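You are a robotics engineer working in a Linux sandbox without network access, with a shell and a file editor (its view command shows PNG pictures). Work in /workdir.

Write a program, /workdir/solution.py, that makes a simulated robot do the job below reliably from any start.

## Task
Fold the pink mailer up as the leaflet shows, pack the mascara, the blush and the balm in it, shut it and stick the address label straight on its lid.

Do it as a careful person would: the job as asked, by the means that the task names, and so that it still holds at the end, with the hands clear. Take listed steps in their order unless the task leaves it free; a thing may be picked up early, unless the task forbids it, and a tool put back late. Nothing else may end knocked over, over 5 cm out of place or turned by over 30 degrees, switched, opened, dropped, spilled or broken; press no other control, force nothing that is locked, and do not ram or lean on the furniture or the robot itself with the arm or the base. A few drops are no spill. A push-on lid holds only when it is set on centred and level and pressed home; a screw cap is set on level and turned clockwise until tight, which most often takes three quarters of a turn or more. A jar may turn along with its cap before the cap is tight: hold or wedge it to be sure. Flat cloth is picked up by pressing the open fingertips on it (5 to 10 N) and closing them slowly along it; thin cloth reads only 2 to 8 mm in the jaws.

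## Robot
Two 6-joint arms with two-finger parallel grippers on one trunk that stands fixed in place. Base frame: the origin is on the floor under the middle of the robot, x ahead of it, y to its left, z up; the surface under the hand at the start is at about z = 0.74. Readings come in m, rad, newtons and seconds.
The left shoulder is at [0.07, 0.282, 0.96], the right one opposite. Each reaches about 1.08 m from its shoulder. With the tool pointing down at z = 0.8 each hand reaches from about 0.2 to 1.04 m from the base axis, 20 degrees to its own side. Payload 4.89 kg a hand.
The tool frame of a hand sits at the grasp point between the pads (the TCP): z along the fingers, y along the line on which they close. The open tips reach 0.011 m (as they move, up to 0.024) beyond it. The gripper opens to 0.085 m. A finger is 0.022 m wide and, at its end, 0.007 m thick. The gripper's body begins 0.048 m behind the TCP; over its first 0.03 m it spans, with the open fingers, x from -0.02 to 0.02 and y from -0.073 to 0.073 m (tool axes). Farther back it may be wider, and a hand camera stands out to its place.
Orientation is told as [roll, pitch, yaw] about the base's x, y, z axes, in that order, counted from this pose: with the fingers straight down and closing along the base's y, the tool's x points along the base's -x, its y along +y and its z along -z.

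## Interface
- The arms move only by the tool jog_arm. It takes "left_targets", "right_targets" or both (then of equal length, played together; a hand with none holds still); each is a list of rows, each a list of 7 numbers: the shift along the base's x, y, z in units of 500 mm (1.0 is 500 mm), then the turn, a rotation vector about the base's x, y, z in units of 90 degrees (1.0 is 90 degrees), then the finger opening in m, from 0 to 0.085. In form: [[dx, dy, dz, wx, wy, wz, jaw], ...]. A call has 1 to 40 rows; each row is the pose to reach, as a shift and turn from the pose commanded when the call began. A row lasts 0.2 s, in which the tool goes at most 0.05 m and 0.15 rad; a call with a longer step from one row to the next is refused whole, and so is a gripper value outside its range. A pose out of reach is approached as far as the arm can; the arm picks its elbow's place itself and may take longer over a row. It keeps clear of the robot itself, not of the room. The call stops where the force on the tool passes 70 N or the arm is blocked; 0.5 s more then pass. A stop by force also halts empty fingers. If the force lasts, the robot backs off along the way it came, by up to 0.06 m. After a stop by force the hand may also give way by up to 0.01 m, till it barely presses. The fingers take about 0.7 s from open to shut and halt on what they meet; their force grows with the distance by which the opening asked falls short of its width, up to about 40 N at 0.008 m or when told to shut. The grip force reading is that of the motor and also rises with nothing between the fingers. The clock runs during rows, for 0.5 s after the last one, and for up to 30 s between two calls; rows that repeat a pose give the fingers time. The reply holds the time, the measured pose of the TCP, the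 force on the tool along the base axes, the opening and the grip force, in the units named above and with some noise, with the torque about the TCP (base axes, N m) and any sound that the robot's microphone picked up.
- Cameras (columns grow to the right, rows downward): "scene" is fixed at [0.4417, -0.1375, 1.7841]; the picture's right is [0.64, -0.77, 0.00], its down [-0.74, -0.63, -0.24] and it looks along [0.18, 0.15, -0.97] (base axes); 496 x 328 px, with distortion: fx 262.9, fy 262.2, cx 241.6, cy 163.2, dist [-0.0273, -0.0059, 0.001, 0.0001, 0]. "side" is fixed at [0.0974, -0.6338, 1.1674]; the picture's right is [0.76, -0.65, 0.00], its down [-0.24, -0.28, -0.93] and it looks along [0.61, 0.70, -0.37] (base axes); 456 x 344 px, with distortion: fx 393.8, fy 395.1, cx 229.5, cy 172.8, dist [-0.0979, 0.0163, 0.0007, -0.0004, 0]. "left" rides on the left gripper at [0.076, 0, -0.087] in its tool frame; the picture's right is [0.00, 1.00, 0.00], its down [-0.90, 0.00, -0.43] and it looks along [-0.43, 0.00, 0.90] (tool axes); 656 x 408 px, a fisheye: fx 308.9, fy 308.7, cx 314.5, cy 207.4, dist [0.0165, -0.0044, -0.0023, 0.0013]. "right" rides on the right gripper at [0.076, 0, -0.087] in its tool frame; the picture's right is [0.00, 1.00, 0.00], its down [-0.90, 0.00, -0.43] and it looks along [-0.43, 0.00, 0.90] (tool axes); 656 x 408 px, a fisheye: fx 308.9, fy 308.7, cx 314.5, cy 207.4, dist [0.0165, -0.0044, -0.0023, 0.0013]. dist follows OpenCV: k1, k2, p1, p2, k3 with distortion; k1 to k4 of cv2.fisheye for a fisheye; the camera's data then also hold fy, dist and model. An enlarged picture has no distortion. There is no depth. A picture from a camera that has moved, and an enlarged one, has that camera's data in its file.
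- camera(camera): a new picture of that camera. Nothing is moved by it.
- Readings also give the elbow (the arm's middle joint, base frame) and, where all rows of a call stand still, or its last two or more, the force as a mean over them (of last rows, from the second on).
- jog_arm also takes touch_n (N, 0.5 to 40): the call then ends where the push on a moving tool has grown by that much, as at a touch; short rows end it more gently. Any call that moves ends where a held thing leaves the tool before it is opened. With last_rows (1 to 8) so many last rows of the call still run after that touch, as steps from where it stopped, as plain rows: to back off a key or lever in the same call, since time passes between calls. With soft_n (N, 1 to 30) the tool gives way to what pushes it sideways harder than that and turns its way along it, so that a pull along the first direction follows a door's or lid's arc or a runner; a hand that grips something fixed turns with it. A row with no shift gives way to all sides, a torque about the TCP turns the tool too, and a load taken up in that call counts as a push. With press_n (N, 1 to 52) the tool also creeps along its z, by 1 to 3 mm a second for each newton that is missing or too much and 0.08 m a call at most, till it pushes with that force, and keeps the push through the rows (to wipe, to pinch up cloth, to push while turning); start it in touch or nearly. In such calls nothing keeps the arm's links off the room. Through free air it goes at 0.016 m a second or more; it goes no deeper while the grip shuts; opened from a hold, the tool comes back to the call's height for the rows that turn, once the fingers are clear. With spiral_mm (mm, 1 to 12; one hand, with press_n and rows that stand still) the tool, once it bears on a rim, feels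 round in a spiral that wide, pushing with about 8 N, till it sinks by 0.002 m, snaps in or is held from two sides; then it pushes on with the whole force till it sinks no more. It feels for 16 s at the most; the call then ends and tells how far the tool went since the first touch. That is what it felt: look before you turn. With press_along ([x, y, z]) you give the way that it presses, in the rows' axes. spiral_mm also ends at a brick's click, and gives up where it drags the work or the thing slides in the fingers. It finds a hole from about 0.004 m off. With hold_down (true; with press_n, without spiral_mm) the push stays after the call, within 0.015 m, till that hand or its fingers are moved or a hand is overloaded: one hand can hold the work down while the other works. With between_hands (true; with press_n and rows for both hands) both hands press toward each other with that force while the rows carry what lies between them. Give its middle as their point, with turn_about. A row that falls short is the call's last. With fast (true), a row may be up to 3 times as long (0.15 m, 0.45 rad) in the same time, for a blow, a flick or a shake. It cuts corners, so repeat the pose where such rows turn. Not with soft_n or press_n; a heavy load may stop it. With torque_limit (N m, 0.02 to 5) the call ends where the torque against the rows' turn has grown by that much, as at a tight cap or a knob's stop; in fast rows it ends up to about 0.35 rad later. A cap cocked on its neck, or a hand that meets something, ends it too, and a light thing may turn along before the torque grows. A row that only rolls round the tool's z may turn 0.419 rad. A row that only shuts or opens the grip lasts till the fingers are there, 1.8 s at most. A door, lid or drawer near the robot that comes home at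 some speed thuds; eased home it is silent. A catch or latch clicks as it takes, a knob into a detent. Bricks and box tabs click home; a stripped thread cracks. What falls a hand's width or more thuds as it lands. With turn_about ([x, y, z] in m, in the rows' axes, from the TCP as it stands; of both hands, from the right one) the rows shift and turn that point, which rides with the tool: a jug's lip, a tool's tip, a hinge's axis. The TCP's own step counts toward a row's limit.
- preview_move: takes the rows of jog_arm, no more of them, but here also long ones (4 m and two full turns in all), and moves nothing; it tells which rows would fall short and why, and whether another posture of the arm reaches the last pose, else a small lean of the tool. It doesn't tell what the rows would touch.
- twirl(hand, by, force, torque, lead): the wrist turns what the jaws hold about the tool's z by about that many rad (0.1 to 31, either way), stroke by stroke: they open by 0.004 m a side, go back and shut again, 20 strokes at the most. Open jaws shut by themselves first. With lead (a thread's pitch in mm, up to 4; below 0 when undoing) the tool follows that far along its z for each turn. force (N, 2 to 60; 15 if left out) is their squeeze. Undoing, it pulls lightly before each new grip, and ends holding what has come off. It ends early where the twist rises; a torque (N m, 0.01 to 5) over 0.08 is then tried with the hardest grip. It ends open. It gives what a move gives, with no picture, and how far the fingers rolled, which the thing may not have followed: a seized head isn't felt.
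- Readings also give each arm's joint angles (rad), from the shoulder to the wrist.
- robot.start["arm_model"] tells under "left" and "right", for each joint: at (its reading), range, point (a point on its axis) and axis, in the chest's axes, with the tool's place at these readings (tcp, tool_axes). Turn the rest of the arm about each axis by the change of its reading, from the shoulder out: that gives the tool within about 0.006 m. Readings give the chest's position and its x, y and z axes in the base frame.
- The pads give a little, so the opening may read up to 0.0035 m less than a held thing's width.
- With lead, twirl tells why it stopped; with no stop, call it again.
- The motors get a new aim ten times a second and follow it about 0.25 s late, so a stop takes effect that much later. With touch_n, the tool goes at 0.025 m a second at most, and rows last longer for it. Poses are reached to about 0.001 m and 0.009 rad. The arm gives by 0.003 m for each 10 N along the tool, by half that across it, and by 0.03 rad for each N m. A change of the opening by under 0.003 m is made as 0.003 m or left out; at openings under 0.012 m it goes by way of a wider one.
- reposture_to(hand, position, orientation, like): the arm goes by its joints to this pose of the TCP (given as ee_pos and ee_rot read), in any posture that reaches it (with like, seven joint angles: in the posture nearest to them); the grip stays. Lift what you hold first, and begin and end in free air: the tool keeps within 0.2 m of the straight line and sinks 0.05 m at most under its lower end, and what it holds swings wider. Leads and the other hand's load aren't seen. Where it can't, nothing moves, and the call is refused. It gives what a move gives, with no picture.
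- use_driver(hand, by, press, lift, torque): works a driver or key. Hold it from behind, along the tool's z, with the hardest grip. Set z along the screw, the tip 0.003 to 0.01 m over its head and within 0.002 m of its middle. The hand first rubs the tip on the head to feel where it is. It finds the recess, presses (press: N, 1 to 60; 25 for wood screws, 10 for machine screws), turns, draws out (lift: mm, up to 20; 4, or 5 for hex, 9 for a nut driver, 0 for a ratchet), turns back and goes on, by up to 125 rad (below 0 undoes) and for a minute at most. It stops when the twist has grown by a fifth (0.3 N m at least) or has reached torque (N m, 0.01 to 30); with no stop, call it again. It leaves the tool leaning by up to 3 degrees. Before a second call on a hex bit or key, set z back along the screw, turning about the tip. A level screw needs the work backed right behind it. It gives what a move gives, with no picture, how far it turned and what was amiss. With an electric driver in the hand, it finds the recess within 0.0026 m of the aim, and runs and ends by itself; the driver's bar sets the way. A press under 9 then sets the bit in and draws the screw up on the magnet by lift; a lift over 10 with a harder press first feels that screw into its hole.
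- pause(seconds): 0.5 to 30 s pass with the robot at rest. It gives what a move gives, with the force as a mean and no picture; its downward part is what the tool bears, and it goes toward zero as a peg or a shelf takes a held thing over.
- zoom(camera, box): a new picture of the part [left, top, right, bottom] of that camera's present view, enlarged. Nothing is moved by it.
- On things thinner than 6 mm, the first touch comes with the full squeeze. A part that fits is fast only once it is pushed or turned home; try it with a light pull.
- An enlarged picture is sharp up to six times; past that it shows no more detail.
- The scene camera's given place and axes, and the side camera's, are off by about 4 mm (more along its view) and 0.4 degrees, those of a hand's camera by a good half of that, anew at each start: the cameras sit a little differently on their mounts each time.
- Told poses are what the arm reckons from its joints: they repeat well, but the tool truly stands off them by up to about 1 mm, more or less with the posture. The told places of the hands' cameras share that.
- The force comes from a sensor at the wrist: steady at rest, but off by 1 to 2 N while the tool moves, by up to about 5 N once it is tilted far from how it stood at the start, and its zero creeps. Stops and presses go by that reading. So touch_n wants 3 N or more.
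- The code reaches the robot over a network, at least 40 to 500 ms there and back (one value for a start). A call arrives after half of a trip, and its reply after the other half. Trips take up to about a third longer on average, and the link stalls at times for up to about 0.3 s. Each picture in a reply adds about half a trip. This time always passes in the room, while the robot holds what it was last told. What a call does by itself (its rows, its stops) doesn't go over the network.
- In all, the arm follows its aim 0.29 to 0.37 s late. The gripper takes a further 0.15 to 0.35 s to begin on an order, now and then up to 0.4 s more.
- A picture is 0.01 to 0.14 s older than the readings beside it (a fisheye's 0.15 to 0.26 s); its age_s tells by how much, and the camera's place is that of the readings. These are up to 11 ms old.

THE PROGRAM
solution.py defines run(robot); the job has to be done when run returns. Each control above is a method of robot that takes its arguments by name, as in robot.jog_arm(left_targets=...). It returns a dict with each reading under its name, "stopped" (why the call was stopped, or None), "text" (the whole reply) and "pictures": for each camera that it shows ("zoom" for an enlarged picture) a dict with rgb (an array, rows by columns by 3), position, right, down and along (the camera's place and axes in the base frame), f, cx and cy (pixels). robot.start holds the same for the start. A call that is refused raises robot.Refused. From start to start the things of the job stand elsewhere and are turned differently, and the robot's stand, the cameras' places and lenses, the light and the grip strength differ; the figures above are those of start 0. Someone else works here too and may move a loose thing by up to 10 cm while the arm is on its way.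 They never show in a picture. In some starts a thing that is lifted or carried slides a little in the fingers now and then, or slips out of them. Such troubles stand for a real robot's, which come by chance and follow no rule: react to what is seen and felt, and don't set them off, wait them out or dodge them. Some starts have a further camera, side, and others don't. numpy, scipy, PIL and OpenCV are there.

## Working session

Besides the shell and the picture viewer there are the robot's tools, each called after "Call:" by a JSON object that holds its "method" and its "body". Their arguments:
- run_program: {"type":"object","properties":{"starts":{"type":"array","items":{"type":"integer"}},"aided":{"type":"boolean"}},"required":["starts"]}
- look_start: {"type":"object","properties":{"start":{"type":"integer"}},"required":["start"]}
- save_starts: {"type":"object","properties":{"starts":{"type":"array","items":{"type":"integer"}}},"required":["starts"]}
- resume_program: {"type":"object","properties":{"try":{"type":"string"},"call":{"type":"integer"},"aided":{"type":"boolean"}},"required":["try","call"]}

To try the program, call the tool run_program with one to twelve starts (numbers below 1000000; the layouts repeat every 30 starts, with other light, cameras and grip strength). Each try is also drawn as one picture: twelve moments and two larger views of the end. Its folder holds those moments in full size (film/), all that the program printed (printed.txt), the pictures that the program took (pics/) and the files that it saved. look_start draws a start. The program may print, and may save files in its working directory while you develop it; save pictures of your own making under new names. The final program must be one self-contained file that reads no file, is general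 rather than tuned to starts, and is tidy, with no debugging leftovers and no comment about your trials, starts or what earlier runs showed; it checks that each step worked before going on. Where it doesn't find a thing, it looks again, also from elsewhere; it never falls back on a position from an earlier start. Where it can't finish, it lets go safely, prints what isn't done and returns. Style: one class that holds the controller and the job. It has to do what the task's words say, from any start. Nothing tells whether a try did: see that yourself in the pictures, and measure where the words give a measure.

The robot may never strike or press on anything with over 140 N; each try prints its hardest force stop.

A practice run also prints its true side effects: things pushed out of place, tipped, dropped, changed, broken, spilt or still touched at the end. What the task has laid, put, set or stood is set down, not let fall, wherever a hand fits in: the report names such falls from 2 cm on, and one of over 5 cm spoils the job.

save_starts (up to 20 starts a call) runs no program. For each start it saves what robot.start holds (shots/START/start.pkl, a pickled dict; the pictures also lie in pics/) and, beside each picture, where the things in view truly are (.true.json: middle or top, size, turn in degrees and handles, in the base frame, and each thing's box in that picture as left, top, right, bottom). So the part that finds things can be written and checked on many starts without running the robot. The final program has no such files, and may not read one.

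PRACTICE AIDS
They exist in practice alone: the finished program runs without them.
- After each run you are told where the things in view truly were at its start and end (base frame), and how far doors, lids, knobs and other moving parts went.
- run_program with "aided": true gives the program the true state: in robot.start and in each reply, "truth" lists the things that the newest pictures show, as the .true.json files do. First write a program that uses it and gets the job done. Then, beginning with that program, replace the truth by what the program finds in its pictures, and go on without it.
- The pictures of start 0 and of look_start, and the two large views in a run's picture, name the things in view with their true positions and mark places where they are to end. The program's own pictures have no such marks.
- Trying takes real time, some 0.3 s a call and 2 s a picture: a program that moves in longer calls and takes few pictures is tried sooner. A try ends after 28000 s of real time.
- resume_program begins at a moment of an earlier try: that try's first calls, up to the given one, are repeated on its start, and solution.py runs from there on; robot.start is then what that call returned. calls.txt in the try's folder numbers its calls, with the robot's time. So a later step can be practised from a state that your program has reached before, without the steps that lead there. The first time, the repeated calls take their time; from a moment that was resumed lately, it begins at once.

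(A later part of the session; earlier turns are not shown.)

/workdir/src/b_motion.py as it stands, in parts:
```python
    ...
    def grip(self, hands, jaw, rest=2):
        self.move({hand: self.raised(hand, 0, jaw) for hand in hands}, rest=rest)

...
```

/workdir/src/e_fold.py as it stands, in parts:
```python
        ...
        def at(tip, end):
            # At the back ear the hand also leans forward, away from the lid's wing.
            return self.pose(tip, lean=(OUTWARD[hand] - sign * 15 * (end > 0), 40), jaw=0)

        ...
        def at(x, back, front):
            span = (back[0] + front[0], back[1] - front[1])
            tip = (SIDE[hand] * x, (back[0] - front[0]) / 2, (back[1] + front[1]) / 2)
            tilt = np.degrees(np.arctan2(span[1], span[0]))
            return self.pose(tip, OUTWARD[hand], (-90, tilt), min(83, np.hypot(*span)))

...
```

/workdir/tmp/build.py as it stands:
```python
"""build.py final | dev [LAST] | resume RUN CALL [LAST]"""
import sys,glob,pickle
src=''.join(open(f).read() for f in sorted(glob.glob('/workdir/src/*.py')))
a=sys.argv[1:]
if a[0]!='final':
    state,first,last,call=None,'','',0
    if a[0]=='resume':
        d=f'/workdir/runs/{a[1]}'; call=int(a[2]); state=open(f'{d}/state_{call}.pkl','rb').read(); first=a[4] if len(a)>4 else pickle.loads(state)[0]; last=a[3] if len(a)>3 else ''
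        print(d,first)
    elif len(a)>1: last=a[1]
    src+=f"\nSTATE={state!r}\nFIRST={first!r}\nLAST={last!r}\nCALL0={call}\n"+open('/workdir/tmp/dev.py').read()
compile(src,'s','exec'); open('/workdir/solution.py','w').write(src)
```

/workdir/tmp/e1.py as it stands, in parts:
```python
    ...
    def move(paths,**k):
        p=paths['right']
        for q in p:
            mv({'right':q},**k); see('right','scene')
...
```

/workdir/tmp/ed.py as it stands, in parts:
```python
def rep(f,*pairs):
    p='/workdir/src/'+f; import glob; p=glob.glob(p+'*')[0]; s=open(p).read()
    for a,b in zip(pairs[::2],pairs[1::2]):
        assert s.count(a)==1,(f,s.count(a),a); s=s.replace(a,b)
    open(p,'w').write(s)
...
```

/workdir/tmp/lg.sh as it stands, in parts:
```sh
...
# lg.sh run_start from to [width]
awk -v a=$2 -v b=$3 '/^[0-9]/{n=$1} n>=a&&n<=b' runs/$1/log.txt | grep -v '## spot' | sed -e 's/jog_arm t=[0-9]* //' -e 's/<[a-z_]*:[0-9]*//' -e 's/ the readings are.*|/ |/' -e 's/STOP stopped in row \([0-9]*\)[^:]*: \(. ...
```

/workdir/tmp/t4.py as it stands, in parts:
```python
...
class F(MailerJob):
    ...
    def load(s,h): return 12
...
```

```bash
cd /workdir && for r in 055_start0 057_start8 057_start10 058_start3 058_start29; do echo $r; grep -E 'seat_tabs|click' runs/$r/log.txt | sed -e 's/jog_arm t=[0-9]* //' | cut -c1-260 | head -14; tail -3 runs/$r/log.txt | cut -c1-260; done; cat tmp/dev.py
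```

```text
055_start0
139 seat_tabs:890<lock_side:878 L[99,30,84] F[-1,1,-2] w0.0 g31 R[99,-28,14] F[-2,-1,5] w9.2 g13 | M469,41,-91 Fwall=88 Bwall=84 LFear=83 LBear=81 LLwing=13 LOwall=30 RWtop=72 RIwall=108
140 seat_tabs:892<lock_side:878 L[97,31,66] F[-7,0,7] w0.0 g30 R[100,-28,13] F[2,0,4] w9.7 g14 | M470,41,-91 tilt1 Fwall=88 Bwall=84 LFear=83 LBear=81 LLwing=13 LOwall=30 RWtop=77 RIwall=103
141 grip:249<seat_tabs:893 R[100,-28,12] F[0,0,0] w24.8 g0 | M471,35,-92 Fwall=84 Bwall=84 LFear=83 LBear=81 LLwing=13 LOwall=30 RWtop=79 RIwall=100
142 seat_tabs:894<lock_side:878 L[-60,0,145] F[0,1,-2] w0.0 g31 | M471,35,-92 Fwall=84 Bwall=84 LFear=83 LBear=81 LLwing=13 LOwall=30 RWtop=79 RIwall=100
143 seat_tabs:895<lock_side:878 R[100,-28,103] F[0,0,0] w24.8 g0 | M471,35,-92 Fwall=84 Bwall=84 LFear=74 LBear=81 LLwing=13 LOwall=30 RWtop=79 RIwall=100
160 seat_tabs:890<lock_side:878 R[-99,29,79] F[0,-1,0] w0.0 g32 | M467,36,-92 Fwall=84 Bwall=84 lid=-2 LLwing=13 LWtop=70 LIwall=110 RWtop=79 RIwall=100
161 seat_tabs:892<lock_side:878 L[-100,-28,12] F[-3,1,-1] w9.7 g13 R[-97,30,65] F[7,-2,17] w0.0 g30heard: click, click | M467,36,-91 Fwall=84 Bwall=84 lid=-5 LLwing=13 LWtop=81 LIwall=99 RWtop=79 RIwall=100
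162 grip:249<seat_tabs:893 L[-101,-27,13] F[1,0,0] w24.8 g0 | M476,40,-87 Fwall=86 Bwall=86 LLwing=13 LWtop=80 LIwall=99 RWtop=79 RIwall=100
163 seat_tabs:894<lock_side:878 R[61,-1,140] F[-1,0,-1] w0.0 g32 | M476,40,-87 Fwall=86 Bwall=86 LLwing=13 LWtop=80 LIwall=99 RWtop=79 RIwall=100
164 seat_tabs:895<lock_side:878 L[-99,-28,103] F[0,0,0] w24.8 g0 | M476,40,-87 Fwall=86 Bwall=86 LLwing=13 LWtop=80 LIwall=99 RWtop=79 RIwall=100
253 shut_lid:1000 R[25,-55,63] F[0,-1,3] w64.0 g1heard: click, click | M637,38,-90 LWtop=80 LIwall=99 RWtop=80 RIwall=99
292 jog_arm t=649 smooth_label:1037 L[-33,-32,80] F[1,0,-1] w0.0 g25 | M637,38,-90 Tflap=88 LWtop=80 LIwall=99 RWtop=80 RIwall=99
293 jog_arm t=651 back_off:283 L[-33,-33,150] F[0,0,0] w0.0 g24 | M637,38,-90 Tflap=88 LWtop=80 LIwall=99 RWtop=80 RIwall=99
294 jog_arm t=652 rise:268<back_off:285 L[-33,-33,266] F[0,1,0] w0.0 g24 | M637,38,-90 Tflap=88 LWtop=80 LIwall=99 RWtop=80 RIwall=99
057_start8
177 seat_tabs:914<lock_side:902 L[102,29,80] F[1,0,1] w0.0 g30 R[100,-28,14] F[0,0,4] w9.3 g17 | M517,20,-90 Fwall=86 Bwall=84 LFear=85 LBear=82 LLwing=14 LOwall=30 RWtop=71 RIwall=109
178 seat_tabs:916<lock_side:902 L[103,30,70] F[-2,-3,23] w0.0 g29 | M517,20,-90 Fwall=85 Bwall=84 LFear=85 LBear=82 LLwing=14 LOwall=30 RWtop=75 RIwall=106
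179 grip:251<seat_tabs:917 L[103,30,69] F[-1,-2,21] w0.0 g30 R[100,-28,13] F[0,0,0] w25.5 g0heard: click, click | M517,20,-90 Fwall=85 Bwall=84 LFear=85 LBear=82 LLwing=14 LOwall=30 RWtop=82 RIwall=97
180 seat_tabs:919<lock_side:902 L[-150,-21,182] F[0,0,0] w0.0 g29 | M517,21,-90 Fwall=86 Bwall=85 LFear=85 LBear=82 LLwing=14 LOwall=30 RWtop=82 RIwall=97
181 seat_tabs:920<lock_side:902 R[99,-9,85] F[0,0,0] w0.0 g31 | M517,21,-90 Fwall=86 Bwall=85 LFear=85 LBear=82 LLwing=14 LOwall=30 RWtop=82 RIwall=97
182 seat_tabs:922<lock_side:902 R[99,-11,73] F[0,0,1] w0.0 g31 | M517,21,-90 Fwall=86 Bwall=85 LFear=85 LBear=82 LLwing=14 LOwall=30 RWtop=82 RIwall=97
183 seat_tabs:923<lock_side:902 R[99,-10,65] F[0,0,2] w0.0 g29 STOP stopped in row 6 (right hand): the force on the tool changed by as much as was asked; the commanded pose now l | M518,21,-90 Fwall=86 Bwall=86 LFear=85 LBear=82 LLwing=14 LOwall=30 RWtop=92 RI
184 seat_tabs:924<lock_side:902 R[99,-10,84] F[0,0,0] w0.0 g32 | M518,21,-90 Fwall=86 Bwall=86 LFear=85 LBear=82 LLwing=14 LOwall=30 RWtop=92 RIwall=87
199 seat_tabs:914<lock_side:902 L[-100,-28,14] F[1,1,3] w9.6 g25 R[-101,29,79] F[2,3,-1] w0.0 g31 | M515,21,-89 Fwall=87 Bwall=86 lid=-6 LLwing=14 LWtop=73 LIwall=107
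200 seat_tabs:916<lock_side:902 L[-100,-28,14] F[0,2,3] w9.6 g26 R[-102,30,69] F[5,1,24] w0.0 g31 | M515,21,-90 Fwall=87 Bwall=86 lid=-7 LLwing=14 LWtop=74 LIwall=106
201 grip:251<seat_tabs:917 L[-100,-28,14] F[0,0,0] w25.2 g0 R[-102,30,68] F[4,2,19] w0.0 g31heard: click, click | M515,21,-89 Fwall=88 Bwall=86 lid=-7 LLwing=14 LWtop=93 LIwall=86
202 seat_tabs:919<lock_side:902 R[150,-20,180] F[0,1,-1] w0.0 g32 | M524,18,-85 lid=-7 LLwing=14 LWtop=93 LIwall=86
203 seat_tabs:920<lock_side:902 L[-99,-10,85] F[0,0,0] w0.0 g28 | M524,18,-85 LLwing=14 LWtop=93 LIwall=86
204 seat_tabs:922<lock_side:902 L[-99,-9,73] F[0,0,0] w0.0 g28 | M524,18,-85 LLwing=14 LWtop=93 LIwall=86
325 jog_arm t=744 smooth_label:1084 L[-33,-33,79] F[0,0,0] w0.0 g31 | M636,19,-90 Tflap=88 LWtop=92 LIwall=87
326 jog_arm t=746 back_off:285 L[-33,-33,149] F[0,0,0] w0.0 g31 | M636,19,-90 Tflap=88 LWtop=92 LIwall=87
327 jog_arm t=747 rise:270<back_off:287 L[-33,-33,266] F[0,0,0] w0.0 g32 | M636,19,-90 Tflap=88 LWtop=92 LIwall=87
057_start10
178 seat_tabs:914<lock_side:902 L[103,31,85] F[-1,0,-4] w0.0 g35 | M418,20,-90 Bwall=85 LFear=84 LBear=83 LLwing=12 LOwall=34 RWtop=72 RIwall=108
179 seat_tabs:916<lock_side:902 L[104,31,70] F[-3,-2,12] w0.0 g34 R[100,-28,12] F[1,0,-4] w9.4 g25 | M418,20,-90 Bwall=84 LFear=84 LBear=83 LLwing=12 LOwall=34 RWtop=73 RIwall=107
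180 grip:251<seat_tabs:917 L[104,31,70] F[-2,-2,10] w0.0 g34 R[100,-28,12] F[0,-1,0] w25.2 g0 | M418,20,-90 Fwall=84 Bwall=84 LFear=84 LBear=83 LLwing=12 LOwall=34 RWtop=79 RIwall=100
181 seat_tabs:919<lock_side:902 L[-149,-19,185] F[1,0,-2] w0.0 g34 | M418,20,-90 Fwall=84 Bwall=84 LFear=84 LBear=83 LLwing=12 LOwall=34 RWtop=80 RIwall=100
182 seat_tabs:920<lock_side:902 R[99,-10,85] F[0,-1,0] w0.0 g32 | M418,20,-90 Fwall=84 Bwall=84 LFear=84 LBear=83 LLwing=12 LOwall=34 RWtop=80 RIwall=100
183 seat_tabs:922<lock_side:902 R[99,-10,73] F[0,-1,0] w0.0 g32 | M418,20,-90 Fwall=84 Bwall=84 LFear=84 LBear=83 LLwing=12 LOwall=34 RWtop=80 RIwall=100
184 seat_tabs:923<lock_side:902 R[98,-9,67] F[1,0,2] w0.0 g32 STOP stopped in row 6 (right hand): the force on the tool changed by as much as was asked; the commanded pose now lheard: click, click | M419,20,-90 Fwall=86 Bwall=86 LFear=84 LBear=83 LLwing=12 LOw
185 seat_tabs:924<lock_side:902 R[100,-10,85] F[0,-1,0] w0.0 g32 | M419,21,-90 Fwall=86 Bwall=86 LFear=84 LBear=83 LLwing=12 LOwall=34 RWtop=85 RIwall=95
200 seat_tabs:914<lock_side:902 L[-100,-27,13] F[0,0,5] w9.7 g20 R[-102,30,79] F[0,0,2] w0.0 g35 | M414,21,-90 Fwall=87 Bwall=86 lid=-6 LLwing=12 LWtop=71 LIwall=109 RWtop=85 RIwall=95
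201 seat_tabs:916<lock_side:902 L[-100,-28,12] F[-1,3,1] w9.7 g21 R[-102,30,70] F[3,-3,31] w0.0 g35 | M414,21,-90 Fwall=87 Bwall=86 lid=-7 LLwing=12 LWtop=77 LIwall=103 RWtop=85 RIwall=95
202 grip:251<seat_tabs:917 L[-100,-28,12] F[0,0,0] w25.6 g0 R[-102,30,69] F[3,-1,26] w0.0 g35heard: click, click | M415,21,-90 tilt1 Fwall=88 Bwall=85 lid=-7 LLwing=12 LWtop=95 LIwall=86 RWtop=85 RIwall=95
203 seat_tabs:919<lock_side:902 R[150,-20,180] F[-2,1,0] w0.0 g36 | M426,23,-83 lid=-7 LLwing=12 LWtop=94 LIwall=86 RWtop=84 RIwall=95
204 seat_tabs:920<lock_side:902 L[-99,-10,83] F[0,-1,0] w0.0 g36 | M426,23,-83 LLwing=12 LWtop=94 LIwall=86 RWtop=84 RIwall=95
205 seat_tabs:922<lock_side:902 L[-99,-10,74] F[0,0,0] w0.0 g36 | M426,23,-83 LLwing=12 LWtop=94 LIwall=86 RWtop=84 RIwall=95
326 jog_arm t=702 smooth_label:1084 L[-33,-33,80] F[0,0,0] w0.0 g31 | M636,19,-90 Tflap=88 LWtop=92 LIwall=87 RWtop=84 RIwall=95
327 jog_arm t=704 back_off:285 L[-33,-33,150] F[0,0,0] w0.0 g31 | M636,19,-90 Tflap=88 LWtop=92 LIwall=87 RWtop=84 RIwall=95
328 jog_arm t=705 rise:270<back_off:287 L[-33,-33,266] F[0,0,0] w0.0 g31 | M636,19,-90 Tflap=88 LWtop=92 LIwall=87 RWtop=84 RIwall=95
058_start3
191 seat_tabs:918<lock_side:906 L[-99,-27,14] F[1,0,3] w9.1 g13 R[-103,30,81] F[2,-2,2] w0.0 g35 | M420,20,-90 Fwall=86 Bwall=84 LLwing=38 LWtop=71 LIwall=109 RFear=86 RBear=82 ROwall=26
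192 seat_tabs:920<lock_side:906 R[-103,30,70] F[5,-3,24] w0.0 g34heard: click, click | M420,20,-90 Fwall=85 Bwall=84 LLwing=38 LWtop=80 LIwall=100 RFear=86 RBear=82 ROwall=26
193 grip:251<seat_tabs:921 L[-99,-28,14] F[0,0,0] w24.7 g0 R[-103,30,69] F[5,-3,23] w0.0 g34 | M420,20,-90 Fwall=86 Bwall=84 LLwing=38 LWtop=83 LIwall=96 RFear=86 RBear=82 ROwall=26
194 grip:251<seat_tabs:922 L[-99,-28,14] F[0,1,0] w9.5 g14 R[-103,30,69] F[5,-3,23] w0.0 g35 | M420,20,-90 Fwall=86 Bwall=84 LLwing=38 LWtop=85 LIwall=96 RFear=86 RBear=82 ROwall=26
195 seat_tabs:923<lock_side:906 R[149,-21,182] F[0,-1,1] w0.0 g34 | M420,20,-90 Fwall=86 Bwall=85 LLwing=38 LWtop=85 LIwall=96 RFear=86 RBear=82 ROwall=26
196 grip:251<seat_tabs:924 L[-99,-28,14] F[0,0,0] w24.7 g0 | M420,20,-90 Fwall=86 Bwall=85 LLwing=38 LWtop=84 LIwall=95 RFear=86 RBear=82 ROwall=26
197 seat_tabs:926<lock_side:906 L[-99,-28,89] F[0,1,0] w24.7 g0 | M420,20,-90 Fwall=86 Bwall=85 LLwing=38 LWtop=84 LIwall=95 RFear=86 RBear=82 ROwall=26
212 seat_tabs:918<lock_side:906 L[101,30,79] F[4,-1,4] w0.0 g34 | M418,20,-91 Fwall=87 Bwall=86 lid=-6 LLwing=38 LWtop=84 LIwall=95 RWtop=71 RIwall=109
213 seat_tabs:920<lock_side:906 L[101,30,70] F[2,-4,33] w0.0 g33heard: click, click | M418,20,-91 Fwall=88 Bwall=85 lid=-7 LLwing=38 LWtop=84 LIwall=95 RWtop=81 RIwall=99
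214 grip:251<seat_tabs:921 L[101,30,68] F[-1,-3,32] w0.0 g33 R[99,-27,13] F[0,0,0] w24.3 g0 | M418,20,-91 tilt1 Bwall=86 lid=-8 LLwing=38 LWtop=84 LIwall=95 RWtop=95 RIwall=85
215 grip:251<seat_tabs:922 L[101,30,68] F[-1,-2,31] w0.0 g33 R[100,-28,13] F[3,0,0] w9.5 g15 | M419,20,-91 Bwall=86 lid=-7 LLwing=38 LWtop=84 LIwall=95 RWtop=95 RIwall=86
216 seat_tabs:923<lock_side:906 L[-150,-20,180] F[2,0,1] w0.0 g34 | M417,21,-90 lid=-7 LLwing=38 LWtop=84 LIwall=95 RWtop=95 RIwall=86
217 grip:251<seat_tabs:924 R[99,-28,13] F[1,0,0] w24.3 g0 | M417,21,-90 lid=-7 LLwing=38 LWtop=84 LIwall=95 RWtop=94 RIwall=86
218 seat_tabs:926<lock_side:906 R[99,-28,88] F[1,-1,0] w24.7 g0 | M417,21,-90 LLwing=38 LWtop=84 LIwall=95 RWtop=94 RIwall=86
253 jog_arm t=610 rise:270<back_off:287 L[-100,0,269] F[1,0,0] w49.0 g0 | M417,21,-90 LLwing=39 LWtop=84 LIwall=95 RWtop=94 RIwall=86
254 jog_arm t=614 view_mailer:490<look:505 L[-115,49,290] F[1,0,0] w85.1 g0 R[115,53,291] F[1,0,0] w85.1 g0 | M417,21,-90 LLwing=39 LWtop=84 LIwall=95 RWtop=94 RIwall=86
## look share 0.89 at [418.7, 20.8, 269.3] err 1.7,-0.2,-0.7 Fwall 88/89 Bwall 90/89 LLwing 39/39
058_start29
237 seat_tabs:918<lock_side:906 R[-102,31,84] F[0,0,0] w0.0 g30 | M465,19,-90 Bwall=85 LLwing=40 LWtop=70 LIwall=111 RFear=87 RBear=83 ROwall=29
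238 seat_tabs:920<lock_side:906 L[-100,-28,10] F[-1,-1,-3] w9.1 g21 R[-102,30,71] F[2,-3,29] w0.0 g30 | M465,18,-90 Bwall=84 LLwing=40 LWtop=70 LIwall=110 RFear=87 RBear=83 ROwall=29
239 grip:251<seat_tabs:921 L[-100,-28,13] F[0,0,0] w25.2 g0 R[-102,30,69] F[2,-2,26] w0.0 g31 | M465,19,-90 Fwall=84 Bwall=84 LLwing=40 LWtop=80 LIwall=99 RFear=87 RBear=83 ROwall=29
240 grip:251<seat_tabs:922 L[-100,-28,13] F[-1,2,0] w9.1 g24 R[-103,30,69] F[1,-2,26] w0.0 g30heard: click, click | M465,19,-90 Fwall=85 Bwall=84 LLwing=40 LWtop=81 LIwall=99 RFear=87 RBear=83 ROwall=29
241 seat_tabs:923<lock_side:906 R[151,-20,180] F[0,-1,0] w0.0 g30 | M465,19,-90 Fwall=86 Bwall=85 LLwing=40 LWtop=81 LIwall=99 RFear=87 RBear=83 ROwall=29
242 grip:251<seat_tabs:924 L[-100,-28,13] F[0,0,0] w25.2 g0 | M465,19,-90 Fwall=86 Bwall=85 LLwing=40 LWtop=80 LIwall=99 RFear=87 RBear=83 ROwall=29
243 seat_tabs:926<lock_side:906 L[-100,-28,89] F[0,0,0] w25.2 g0 | M465,19,-90 Fwall=86 Bwall=85 LLwing=40 LWtop=80 LIwall=99 RFear=87 RBear=83 ROwall=29
258 seat_tabs:918<lock_side:906 L[102,30,79] F[-1,0,-1] w0.0 g28 R[101,-28,14] F[-1,0,6] w9.6 g13 | M464,19,-91 Fwall=87 Bwall=87 lid=-4 LLwing=40 LWtop=80 LIwall=99 RWtop=72 RIwall=108
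259 seat_tabs:920<lock_side:906 L[103,30,69] F[-3,-2,24] w0.0 g28heard: click, click | M464,19,-91 Fwall=88 Bwall=86 lid=-5 LLwing=40 LWtop=80 LIwall=99 RWtop=81 RIwall=100
260 grip:251<seat_tabs:921 L[103,30,68] F[-3,-2,23] w0.0 g28 R[100,-28,13] F[0,0,0] w24.7 g0 | M464,19,-91 Bwall=86 lid=-6 LLwing=40 LWtop=80 LIwall=99 RWtop=87 RIwall=92
261 grip:251<seat_tabs:922 L[103,30,68] F[-3,-2,22] w0.0 g28 R[100,-29,12] F[1,0,1] w9.6 g12 | M464,19,-91 Bwall=87 lid=-6 LLwing=40 LWtop=80 LIwall=99 RIwall=92
262 seat_tabs:923<lock_side:906 L[-149,-20,180] F[0,1,0] w0.0 g29 | M464,20,-91 lid=-6 LLwing=40 LWtop=80 LIwall=99 RIwall=92
263 grip:251<seat_tabs:924 R[100,-28,13] F[0,-1,0] w24.7 g0 | M464,20,-91 lid=-6 LLwing=40 LWtop=80 LIwall=99 RWtop=88 RIwall=92
264 seat_tabs:926<lock_side:906 R[101,-28,88] F[0,-1,0] w24.7 g0 | M464,20,-91 LLwing=40 LWtop=80 LIwall=99 RWtop=88 RIwall=92
299 jog_arm t=726 rise:270<back_off:287 L[-100,-1,269] F[0,0,-1] w49.1 g0 | M464,20,-91 LLwing=41 LWtop=80 LIwall=99 RWtop=88 RIwall=92
300 jog_arm t=730 view_mailer:490<look:505 L[-115,48,290] F[0,0,0] w85.3 g0 R[115,52,289] F[0,-1,1] w84.8 g0 | M464,20,-91 LLwing=41 LWtop=80 LIwall=99 RWtop=88 RIwall=92
## look share 0.80 at [464.9, 21.1, -91.2] err 0.9,1.1,-0.2 Fwall 88/89 Bwall 90/89 LLwing 42/41 LWtop 90/80 LIwall 90/99


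# ======================= DEV ONLY =======================
import pickle, time, traceback
class Spy:
    def __init__(s, robot): s.r=robot; s.start=robot.start; s.Refused=robot.Refused; s.n=CALL0; s.truth={}; s.log=open('log.txt','w'); s.job=None
    def __getattr__(s, name):
        f=getattr(s.r,name)
        def call(**k):
            s.n+=1
            r=f(**k)
            for t in r.get('truth') or []: s.truth[t['name']]=t
            j=s.job; t=f"{s.n} {name} t={r.get('t',0):.0f} "+"<".join([fr.name+":"+str(fr.lineno) for fr in traceback.extract_stack()[-2:-6:-1] if fr.name not in("move","achieve","run","act")][:2])
            if name=='jog_arm' and 'mailer' in j.places:
                old,j.reply=j.reply,r
                for h in SIDE:
                    if h+'_targets' in k or np.linalg.norm(r[h+'_wrist_force'])>3: t+=f" {h[0].upper()}{np.round(j.fingertip(h)).astype(int).tolist()} F{np.round(np.array(r[h+'_wrist_force'])@turn(Z,j.places['mailer'][2])).astype(int).tolist()} w{j.width(h):.1f} g{r[h+'_grasp_force']:.0f}".replace(', ',',')
                j.reply=old
                if r['stopped']: t+=' STOP '+r['stopped'][:110]
                t+=' '.join(re.findall(r'heard:.*',r['text']))
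                if 'short' in r['text']: t+=' '+' '.join(l[:150] for l in r['text'].split('\n') if 'short' in l)
                t+=' | '+s.folds()
            if name!='camera': s.log.write(t+'\n'); s.log.flush()
            return r
        return call
    def folds(s):
        o=[]; m=s.truth.get('pink mailer')
        if m: o.append(f"M{m['centre'][0]*1000:.0f},{m['centre'][1]*1000:.0f},{m['yaw']:.0f}"+(f" tilt{m['tilt']}" if m['tilt'] else ''))
        for p in PANELS:
            t=s.truth.get('pink mailer '+p)
            if t and 'now' in t and abs(t['now'])>2 and abs(t['now']-90)>1.5: o.append(f"{short(p)}={t['now']:.0f}")
        return ' '.join(o)
def short(p): return ''.join(w[0] for w in p.split()[:-1]).upper()+p.split()[-1][:4]
class Dev(MailerJob):
    def say(s,*a): s.robot.log.write('## '+' '.join(map(str,a))+'\n')
    def state(s): return {k:getattr(s,k) for k in vars(s) if k not in('robot','reply','last_look')}
    def fit_mailer(s,pictures,panels):
        share=super().fit_mailer(pictures,panels); T=s.robot.truth; p=s.places['mailer']; m=T.get('pink mailer')
        o=f"look share {share:.2f} at {np.round(p,1).tolist()}"
        if m: o+=f" err {p[0]-m['centre'][0]*1000:.1f},{p[1]-m['centre'][1]*1000:.1f},{wrap(p[2]-m['yaw']):.1f}"
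        for n in PANELS:
            tr=T.get('pink mailer '+n,{}).get('now')
            if n in panels or (tr is not None and abs(tr-s.folds[n])>6): o+=f" {short(n)} {s.folds[n]:.0f}"+(f"/{tr:.0f}" if tr is not None else '')
        s.say(o); return share
    def locate(s,name):
        h=super().locate(name); t=s.robot.truth.get({'label':'address label'}.get(name,name)); p=s.places[name]
        s.say('locate',name,np.round(p,1),*([f"err {p[0]-t['centre'][0]*1000:.1f},{p[1]-t['centre'][1]*1000:.1f},{wrap(p[2]-t['yaw'],90):.1f}"] if t else [])); return h
    def spot(s,name,pictures):
        p,sc=super().spot(name,pictures); s.say('spot',name,p,round(float(sc),2)); return p,sc
    def measure(s,name,place,pictures):
        p,sh=super().measure(name,place,pictures); s.say('measure',name,np.round(p-place,1),round(sh,2)); return p,sh
    def calibrate(s,p):
        g=super().calibrate(p); s.say('calib',g,{k:np.round(v,2).tolist() for k,v in s.mounts.items()}); return g
    def survey(s):
        super().survey(); s.say('edge',s.table_edge,'work_y',s.work_y)
    def snap(s,tag):
        for h in SIDE:
            old=s.reply; sh=s.robot.camera(camera=h)['pictures'][h]
            pickle.dump((sh,s.state(),dict(s.robot.truth),{k:v for k,v in old.items() if k.startswith(('left','right'))}),open(f'snap_{s.robot.n}_{tag}_{h}.pkl','wb'))
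    def move(s,paths,*a,**k):
        r=super().move(paths,*a,**k); fr=[f.name for f in traceback.extract_stack()]
        if 'stick_label' in fr and (fr[-2] in('approach_label','grip') or k.get('carrying')): s.snap('label')
        return r
    def plan(s):
        steps=super().plan(); names=[t for t,*_ in steps]
        a=[i for i,t in enumerate(names) if FIRST in t][0]; b=[i for i,t in enumerate(names) if LAST in t][-1]
        return steps[a:b+1]
    def achieve(s,title,action,done):
        def act():
            s.say('STEP',title,'call',s.robot.n); pickle.dump((title,s.state()),open(f'state_{s.robot.n}.pkl','wb')); action()
        super().achieve(title,act,done)
def run(robot):
    spy=Spy(robot); j=spy.job=Dev(spy); t0=time.time()
    if STATE: vars(j).update(pickle.loads(STATE)[1])
    j.run()
    print(f"calls {spy.n} t={j.reply['t']:.0f} real {time.time()-t0:.0f}s",spy.folds())
```

```bash
cd /workdir && cat runs/062_start13/printed.txt | tail -30; ls runs/062_start13; python3 - <<'E'
import json,glob
f=sorted(glob.glob('/workdir/shots/0/pics/*scene*.true.json'))[0]
d=json.load(open(f))
print(json.dumps(d)[:3000])
E
```

```text
calls 225 t=513 real 305s M493,51,-91 LLwing=42 LWtop=80 LIwall=99 RWtop=81 RIwall=98
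calls.txt
film
film.png
log.txt
pics
printed.txt
solution.py
state_135.pkl
state_155.pkl
state_165.pkl
state_198.pkl
{"time_s": 0.0, "things": [{"name": "pink mailer", "centre": [0.607, 0.121, 0.741], "size": [0.206, 0.123, 0.003], "yaw": -96.0, "tilt": 0, "foot_top_z": [0.74, 0.743], "box": [193, 129, 248, 184]}, {"name": "mascara", "centre": [0.802, 0.377, 0.749], "size": [0.095, 0.032, 0.018], "yaw": -144.0, "tilt": 0, "foot_top_z": [0.74, 0.758], "box": [201, 76, 210, 97]}, {"name": "pink mailer inside", "top": [0.611, 0.12, 0.743], "size": [0.162, 0.096], "yaw": -96.0}, {"name": "blush", "centre": [0.52, 0.375, 0.748], "size": [0.066, 0.044, 0.017], "yaw": -165.0, "tilt": 0, "foot_top_z": [0.74, 0.757], "box": [152, 123, 170, 142]}, {"name": "balm", "centre": [0.535, -0.276, 0.748], "size": [0.044, 0.044, 0.016], "yaw": 145.0, "tilt": 0, "foot_top_z": [0.74, 0.756], "box": [282, 230, 291, 239]}, {"name": "address label", "centre": [0.731, -0.249, 0.815], "size": [0.091, 0.096, 0.0], "yaw": -53.0, "tilt": 0, "foot_top_z": [0.814, 0.816], "box": [304, 175, 328, 201]}, {"name": "pink mailer left inner wall", "centre": [0.629, 0.324, 0.741], "handles": [[0.632, 0.347, 0.741]], "moves": "turns", "axis": [0.99, -0.11, 0.0], "pivot": [0.626, 0.293, 0.741], "now": 0.0, "shut_open": [90.0, 0.0], "box": [174, 109, 203, 136]}, {"name": "pink mailer left wall top", "centre": [0.626, 0.29, 0.741], "moves": "turns", "axis": [0.99, -0.11, 0.0], "pivot": [0.625, 0.286, 0.741], "now": 0.0, "shut_open": [90.0, 0.0], "box": [182, 118, 204, 137]}, {"name": "pink mailer left back ear", "centre": [0.712, 0.237, 0.741], "handles": [[0.711, 0.26, 0.741]], "moves": "turns", "axis": [0.99, -0.11, 0.0], "pivot": [0.711, 0.21, 0.741], "now": 0.0, "shut_open": [90.0, 0.0], "box": [207, 114, 225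, 129]}, {"name": "pink mailer left outer wall", "centre": [0.622, 0.255, 0.741], "moves": "turns", "axis": [0.99, -0.11, 0.0], "pivot": [0.618, 0.223, 0.741], "now": 0.0, "shut_open": [90.0, 0.0], "box": [182, 119, 215, 148]}, {"name": "pink mailer right inner wall", "centre": [0.585, -0.082, 0.741], "handles": [[0.582, -0.105, 0.741]], "moves": "turns", "axis": [-0.99, 0.11, 0.0], "pivot": [0.588, -0.051, 0.741], "now": 0.0, "shut_open": [90.0, 0.0], "box": [239, 176, 265, 207]}, {"name": "pink mailer right wall top", "centre": [0.589, -0.048, 0.741], "moves": "turns", "axis": [-0.99, 0.11, 0.0], "pivot": [0.589, -0.045, 0.741], "now": 0.0, "shut_open": [90.0, 0.0], "box": [237, 174, 260, 196]}, {"name": "label feeder", "centre": [0.759, -0.229, 0.777], "size": [0.12, 0.118, 0.075], "yaw": -53.0, "tilt": 0, "foot_top_z": [0.74, 0.815], "box": [310, 164, 331, 195]}, {"name": "pink mailer left lid wing", "centre": [0.804, 0.215, 0.741], "handles": [[0.819, 0.236, 0.741]], "moves": "turns", "axis": [0.99, -0.11, 0.0], "pivot": [0.799, 0.192, 0.741], "now": 0.0, "shut_open": [90.0, 0.0], "box": [225, 99, 246, 121]}, {"name": "pink mailer right outer wall", "centre": [0.592, -0.013, 0.741], "moves": "turns", "axis": [-0.99, 0.11, 0.0], "pivot": [0.596, 0.018, 0.741], "now": 0.0, "shut_open": [90.0,
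```

```bash
cd /workdir && grep -n "def seat_tabs" -A22 runs/062_start13/solution.py; sed -n 184,194p runs/062_start13/calls.txt | cut -c1-400; grep -E '^(18[6-9]|19[01]) ' runs/062_start13/log.txt | cut -c1-300
```

```text
932:    def seat_tabs(self, hand, clicks):
933-        """Pinch the doubled wall and press on it with the palm, until so many tabs have clicked home in all."""
934-        def at(z, jaw):
935-            return self.pose((SIDE[hand] * 99.8, 20, z), lean=(-90, ROLL_LEAN), jaw=jaw)
936-
937-        self.grip([hand], 6, rest=4)
938-        for depth in (8, 4, 1):
939-            self.move({hand: at(depth, 6)}, step=3, rest=2)
940-            # The pinch lines the tabs up with their slots, but also keeps them from sliding in.
941-            self.grip([hand], 14, rest=3)
942-            if self.clicks >= clicks:
943-                break
944-            self.grip([hand], 6, rest=3)
945-        self.move({hand: at(22, 14)}, rest=1)
946-        self.grip([hand], 50)
947-        self.move({hand: [at(100, 50), self.pose((SIDE[hand] * 170, -30, 160))]})
948-        self.let_go(OTHER[hand])
949-        if self.clicks < clicks:
950-            raise RuntimeError("the tabs did not click home")
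951-
952-    def locked(self, hand, clicks):
953-        return self.folded(80, f"{hand} outer wall") and self.clicks >= clicks
954-
184 430.4 s jog_arm
185 433.0 s jog_arm
186 434.5 s jog_arm
187 436.3 s jog_arm
188 438.3 s jog_arm
189 440.7 s jog_arm
190 441.9 s jog_arm
191 443.9 s jog_arm
192 446.1 s jog_arm
193 447.2 s jog_arm
194 448.2 s jog_arm
186 jog_arm t=434 lock_side:925 L[-99,20,21] F[2,-1,9] w14.8 g16 R[99,2,51] F[0,-2,9] w29.2 g0 | M491,52,-91 Fwall=59 Bwall=56 LLwing=41 LWtop=72 LIwall=102 RFear=85 RBear=83 ROwall=29
187 jog_arm t=436 grip:254<seat_tabs:937 L[-101,20,20] F[-2,0,7] w9.5 g10 R[99,2,51] F[0,0,6] w29.2 g0 | M491,51,-91 Fwall=59 Bwall=56 LLwing=41 LWtop=72 LIwall=108 RFear=85 RBear=83 ROwall=28
188 jog_arm t=438 seat_tabs:939<lock_side:928 L[-101,20,13] F[-3,0,12] w9.5 g11 R[99,2,51] F[0,-1,6] w29.2 g0heard: click, click | M491,51,-91 Fwall=59 Bwall=56 LLwing=41 LWtop=80 LIwall=100 RFear=85 RBear=83 ROwall=28
189 jog_arm t=441 grip:254<seat_tabs:941 L[-101,20,13] F[1,0,0] w13.7 g0 R[99,2,51] F[0,-1,7] w29.2 g0 | M491,51,-91 Fwall=59 Bwall=56 LLwing=41 LWtop=80 LIwall=99 RFear=85 RBear=83 ROwall=28
190 jog_arm t=442 seat_tabs:945<lock_side:928 L[-99,20,17] F[1,0,0] w13.7 g0 R[99,2,51] F[0,-1,6] w29.2 g0 | M491,51,-91 Fwall=59 Bwall=56 LLwing=41 LWtop=80 LIwall=99 RFear=85 RBear=83 ROwall=28
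191 jog_arm t=444 grip:254<seat_tabs:946 L[-99,18,20] F[1,0,0] w49.7 g0 R[99,2,51] F[0,-1,6] w29.2 g0 | M491,51,-91 Fwall=59 Bwall=56 LLwing=41 LWtop=80 LIwall=99 RFear=85 RBear=83 ROwall=28
```

```bash
cd /workdir && cat tmp/ed.py && python3 - <<'E'
import sys; sys.path.insert(0,'tmp')
from ed import *
rep('e','''        self.move({hand: at(22, 14)}, rest=1)
        self.grip([hand], 50)''','''        self.move({hand: at(18, 14)}, rest=1)
        self.move({hand: at(2, 14)}, step=3, touch_n=14)
        self.move({hand: at(22, 14)}, rest=1)
        self.grip([hand], 50)''')
E
python3 tmp/build.py dev
```

```text
def rep(f,*pairs):
    p='/workdir/src/'+f; import glob; p=glob.glob(p+'*')[0]; s=open(p).read()
    for a,b in zip(pairs[::2],pairs[1::2]):
        assert s.count(a)==1,(f,s.count(a),a); s=s.replace(a,b)
    open(p,'w').write(s)
def fun(f,name,new):
    """replace one method"""
    import glob,re; p=glob.glob('/workdir/src/'+f+'*')[0]; s=open(p).read()
    m=re.search(r'(    @staticmethod\n)?    def '+name+r'\(.*?(?=\n    @static|\n    def |\n    # ---|\n\ndef run|\Z)',s,re.S); assert m,name
    open(p,'w').write(s[:m.start()]+new.strip('\n')+'\n'+s[m.end():] if new.strip() else s[:m.start()]+s[m.end()+1:])
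```

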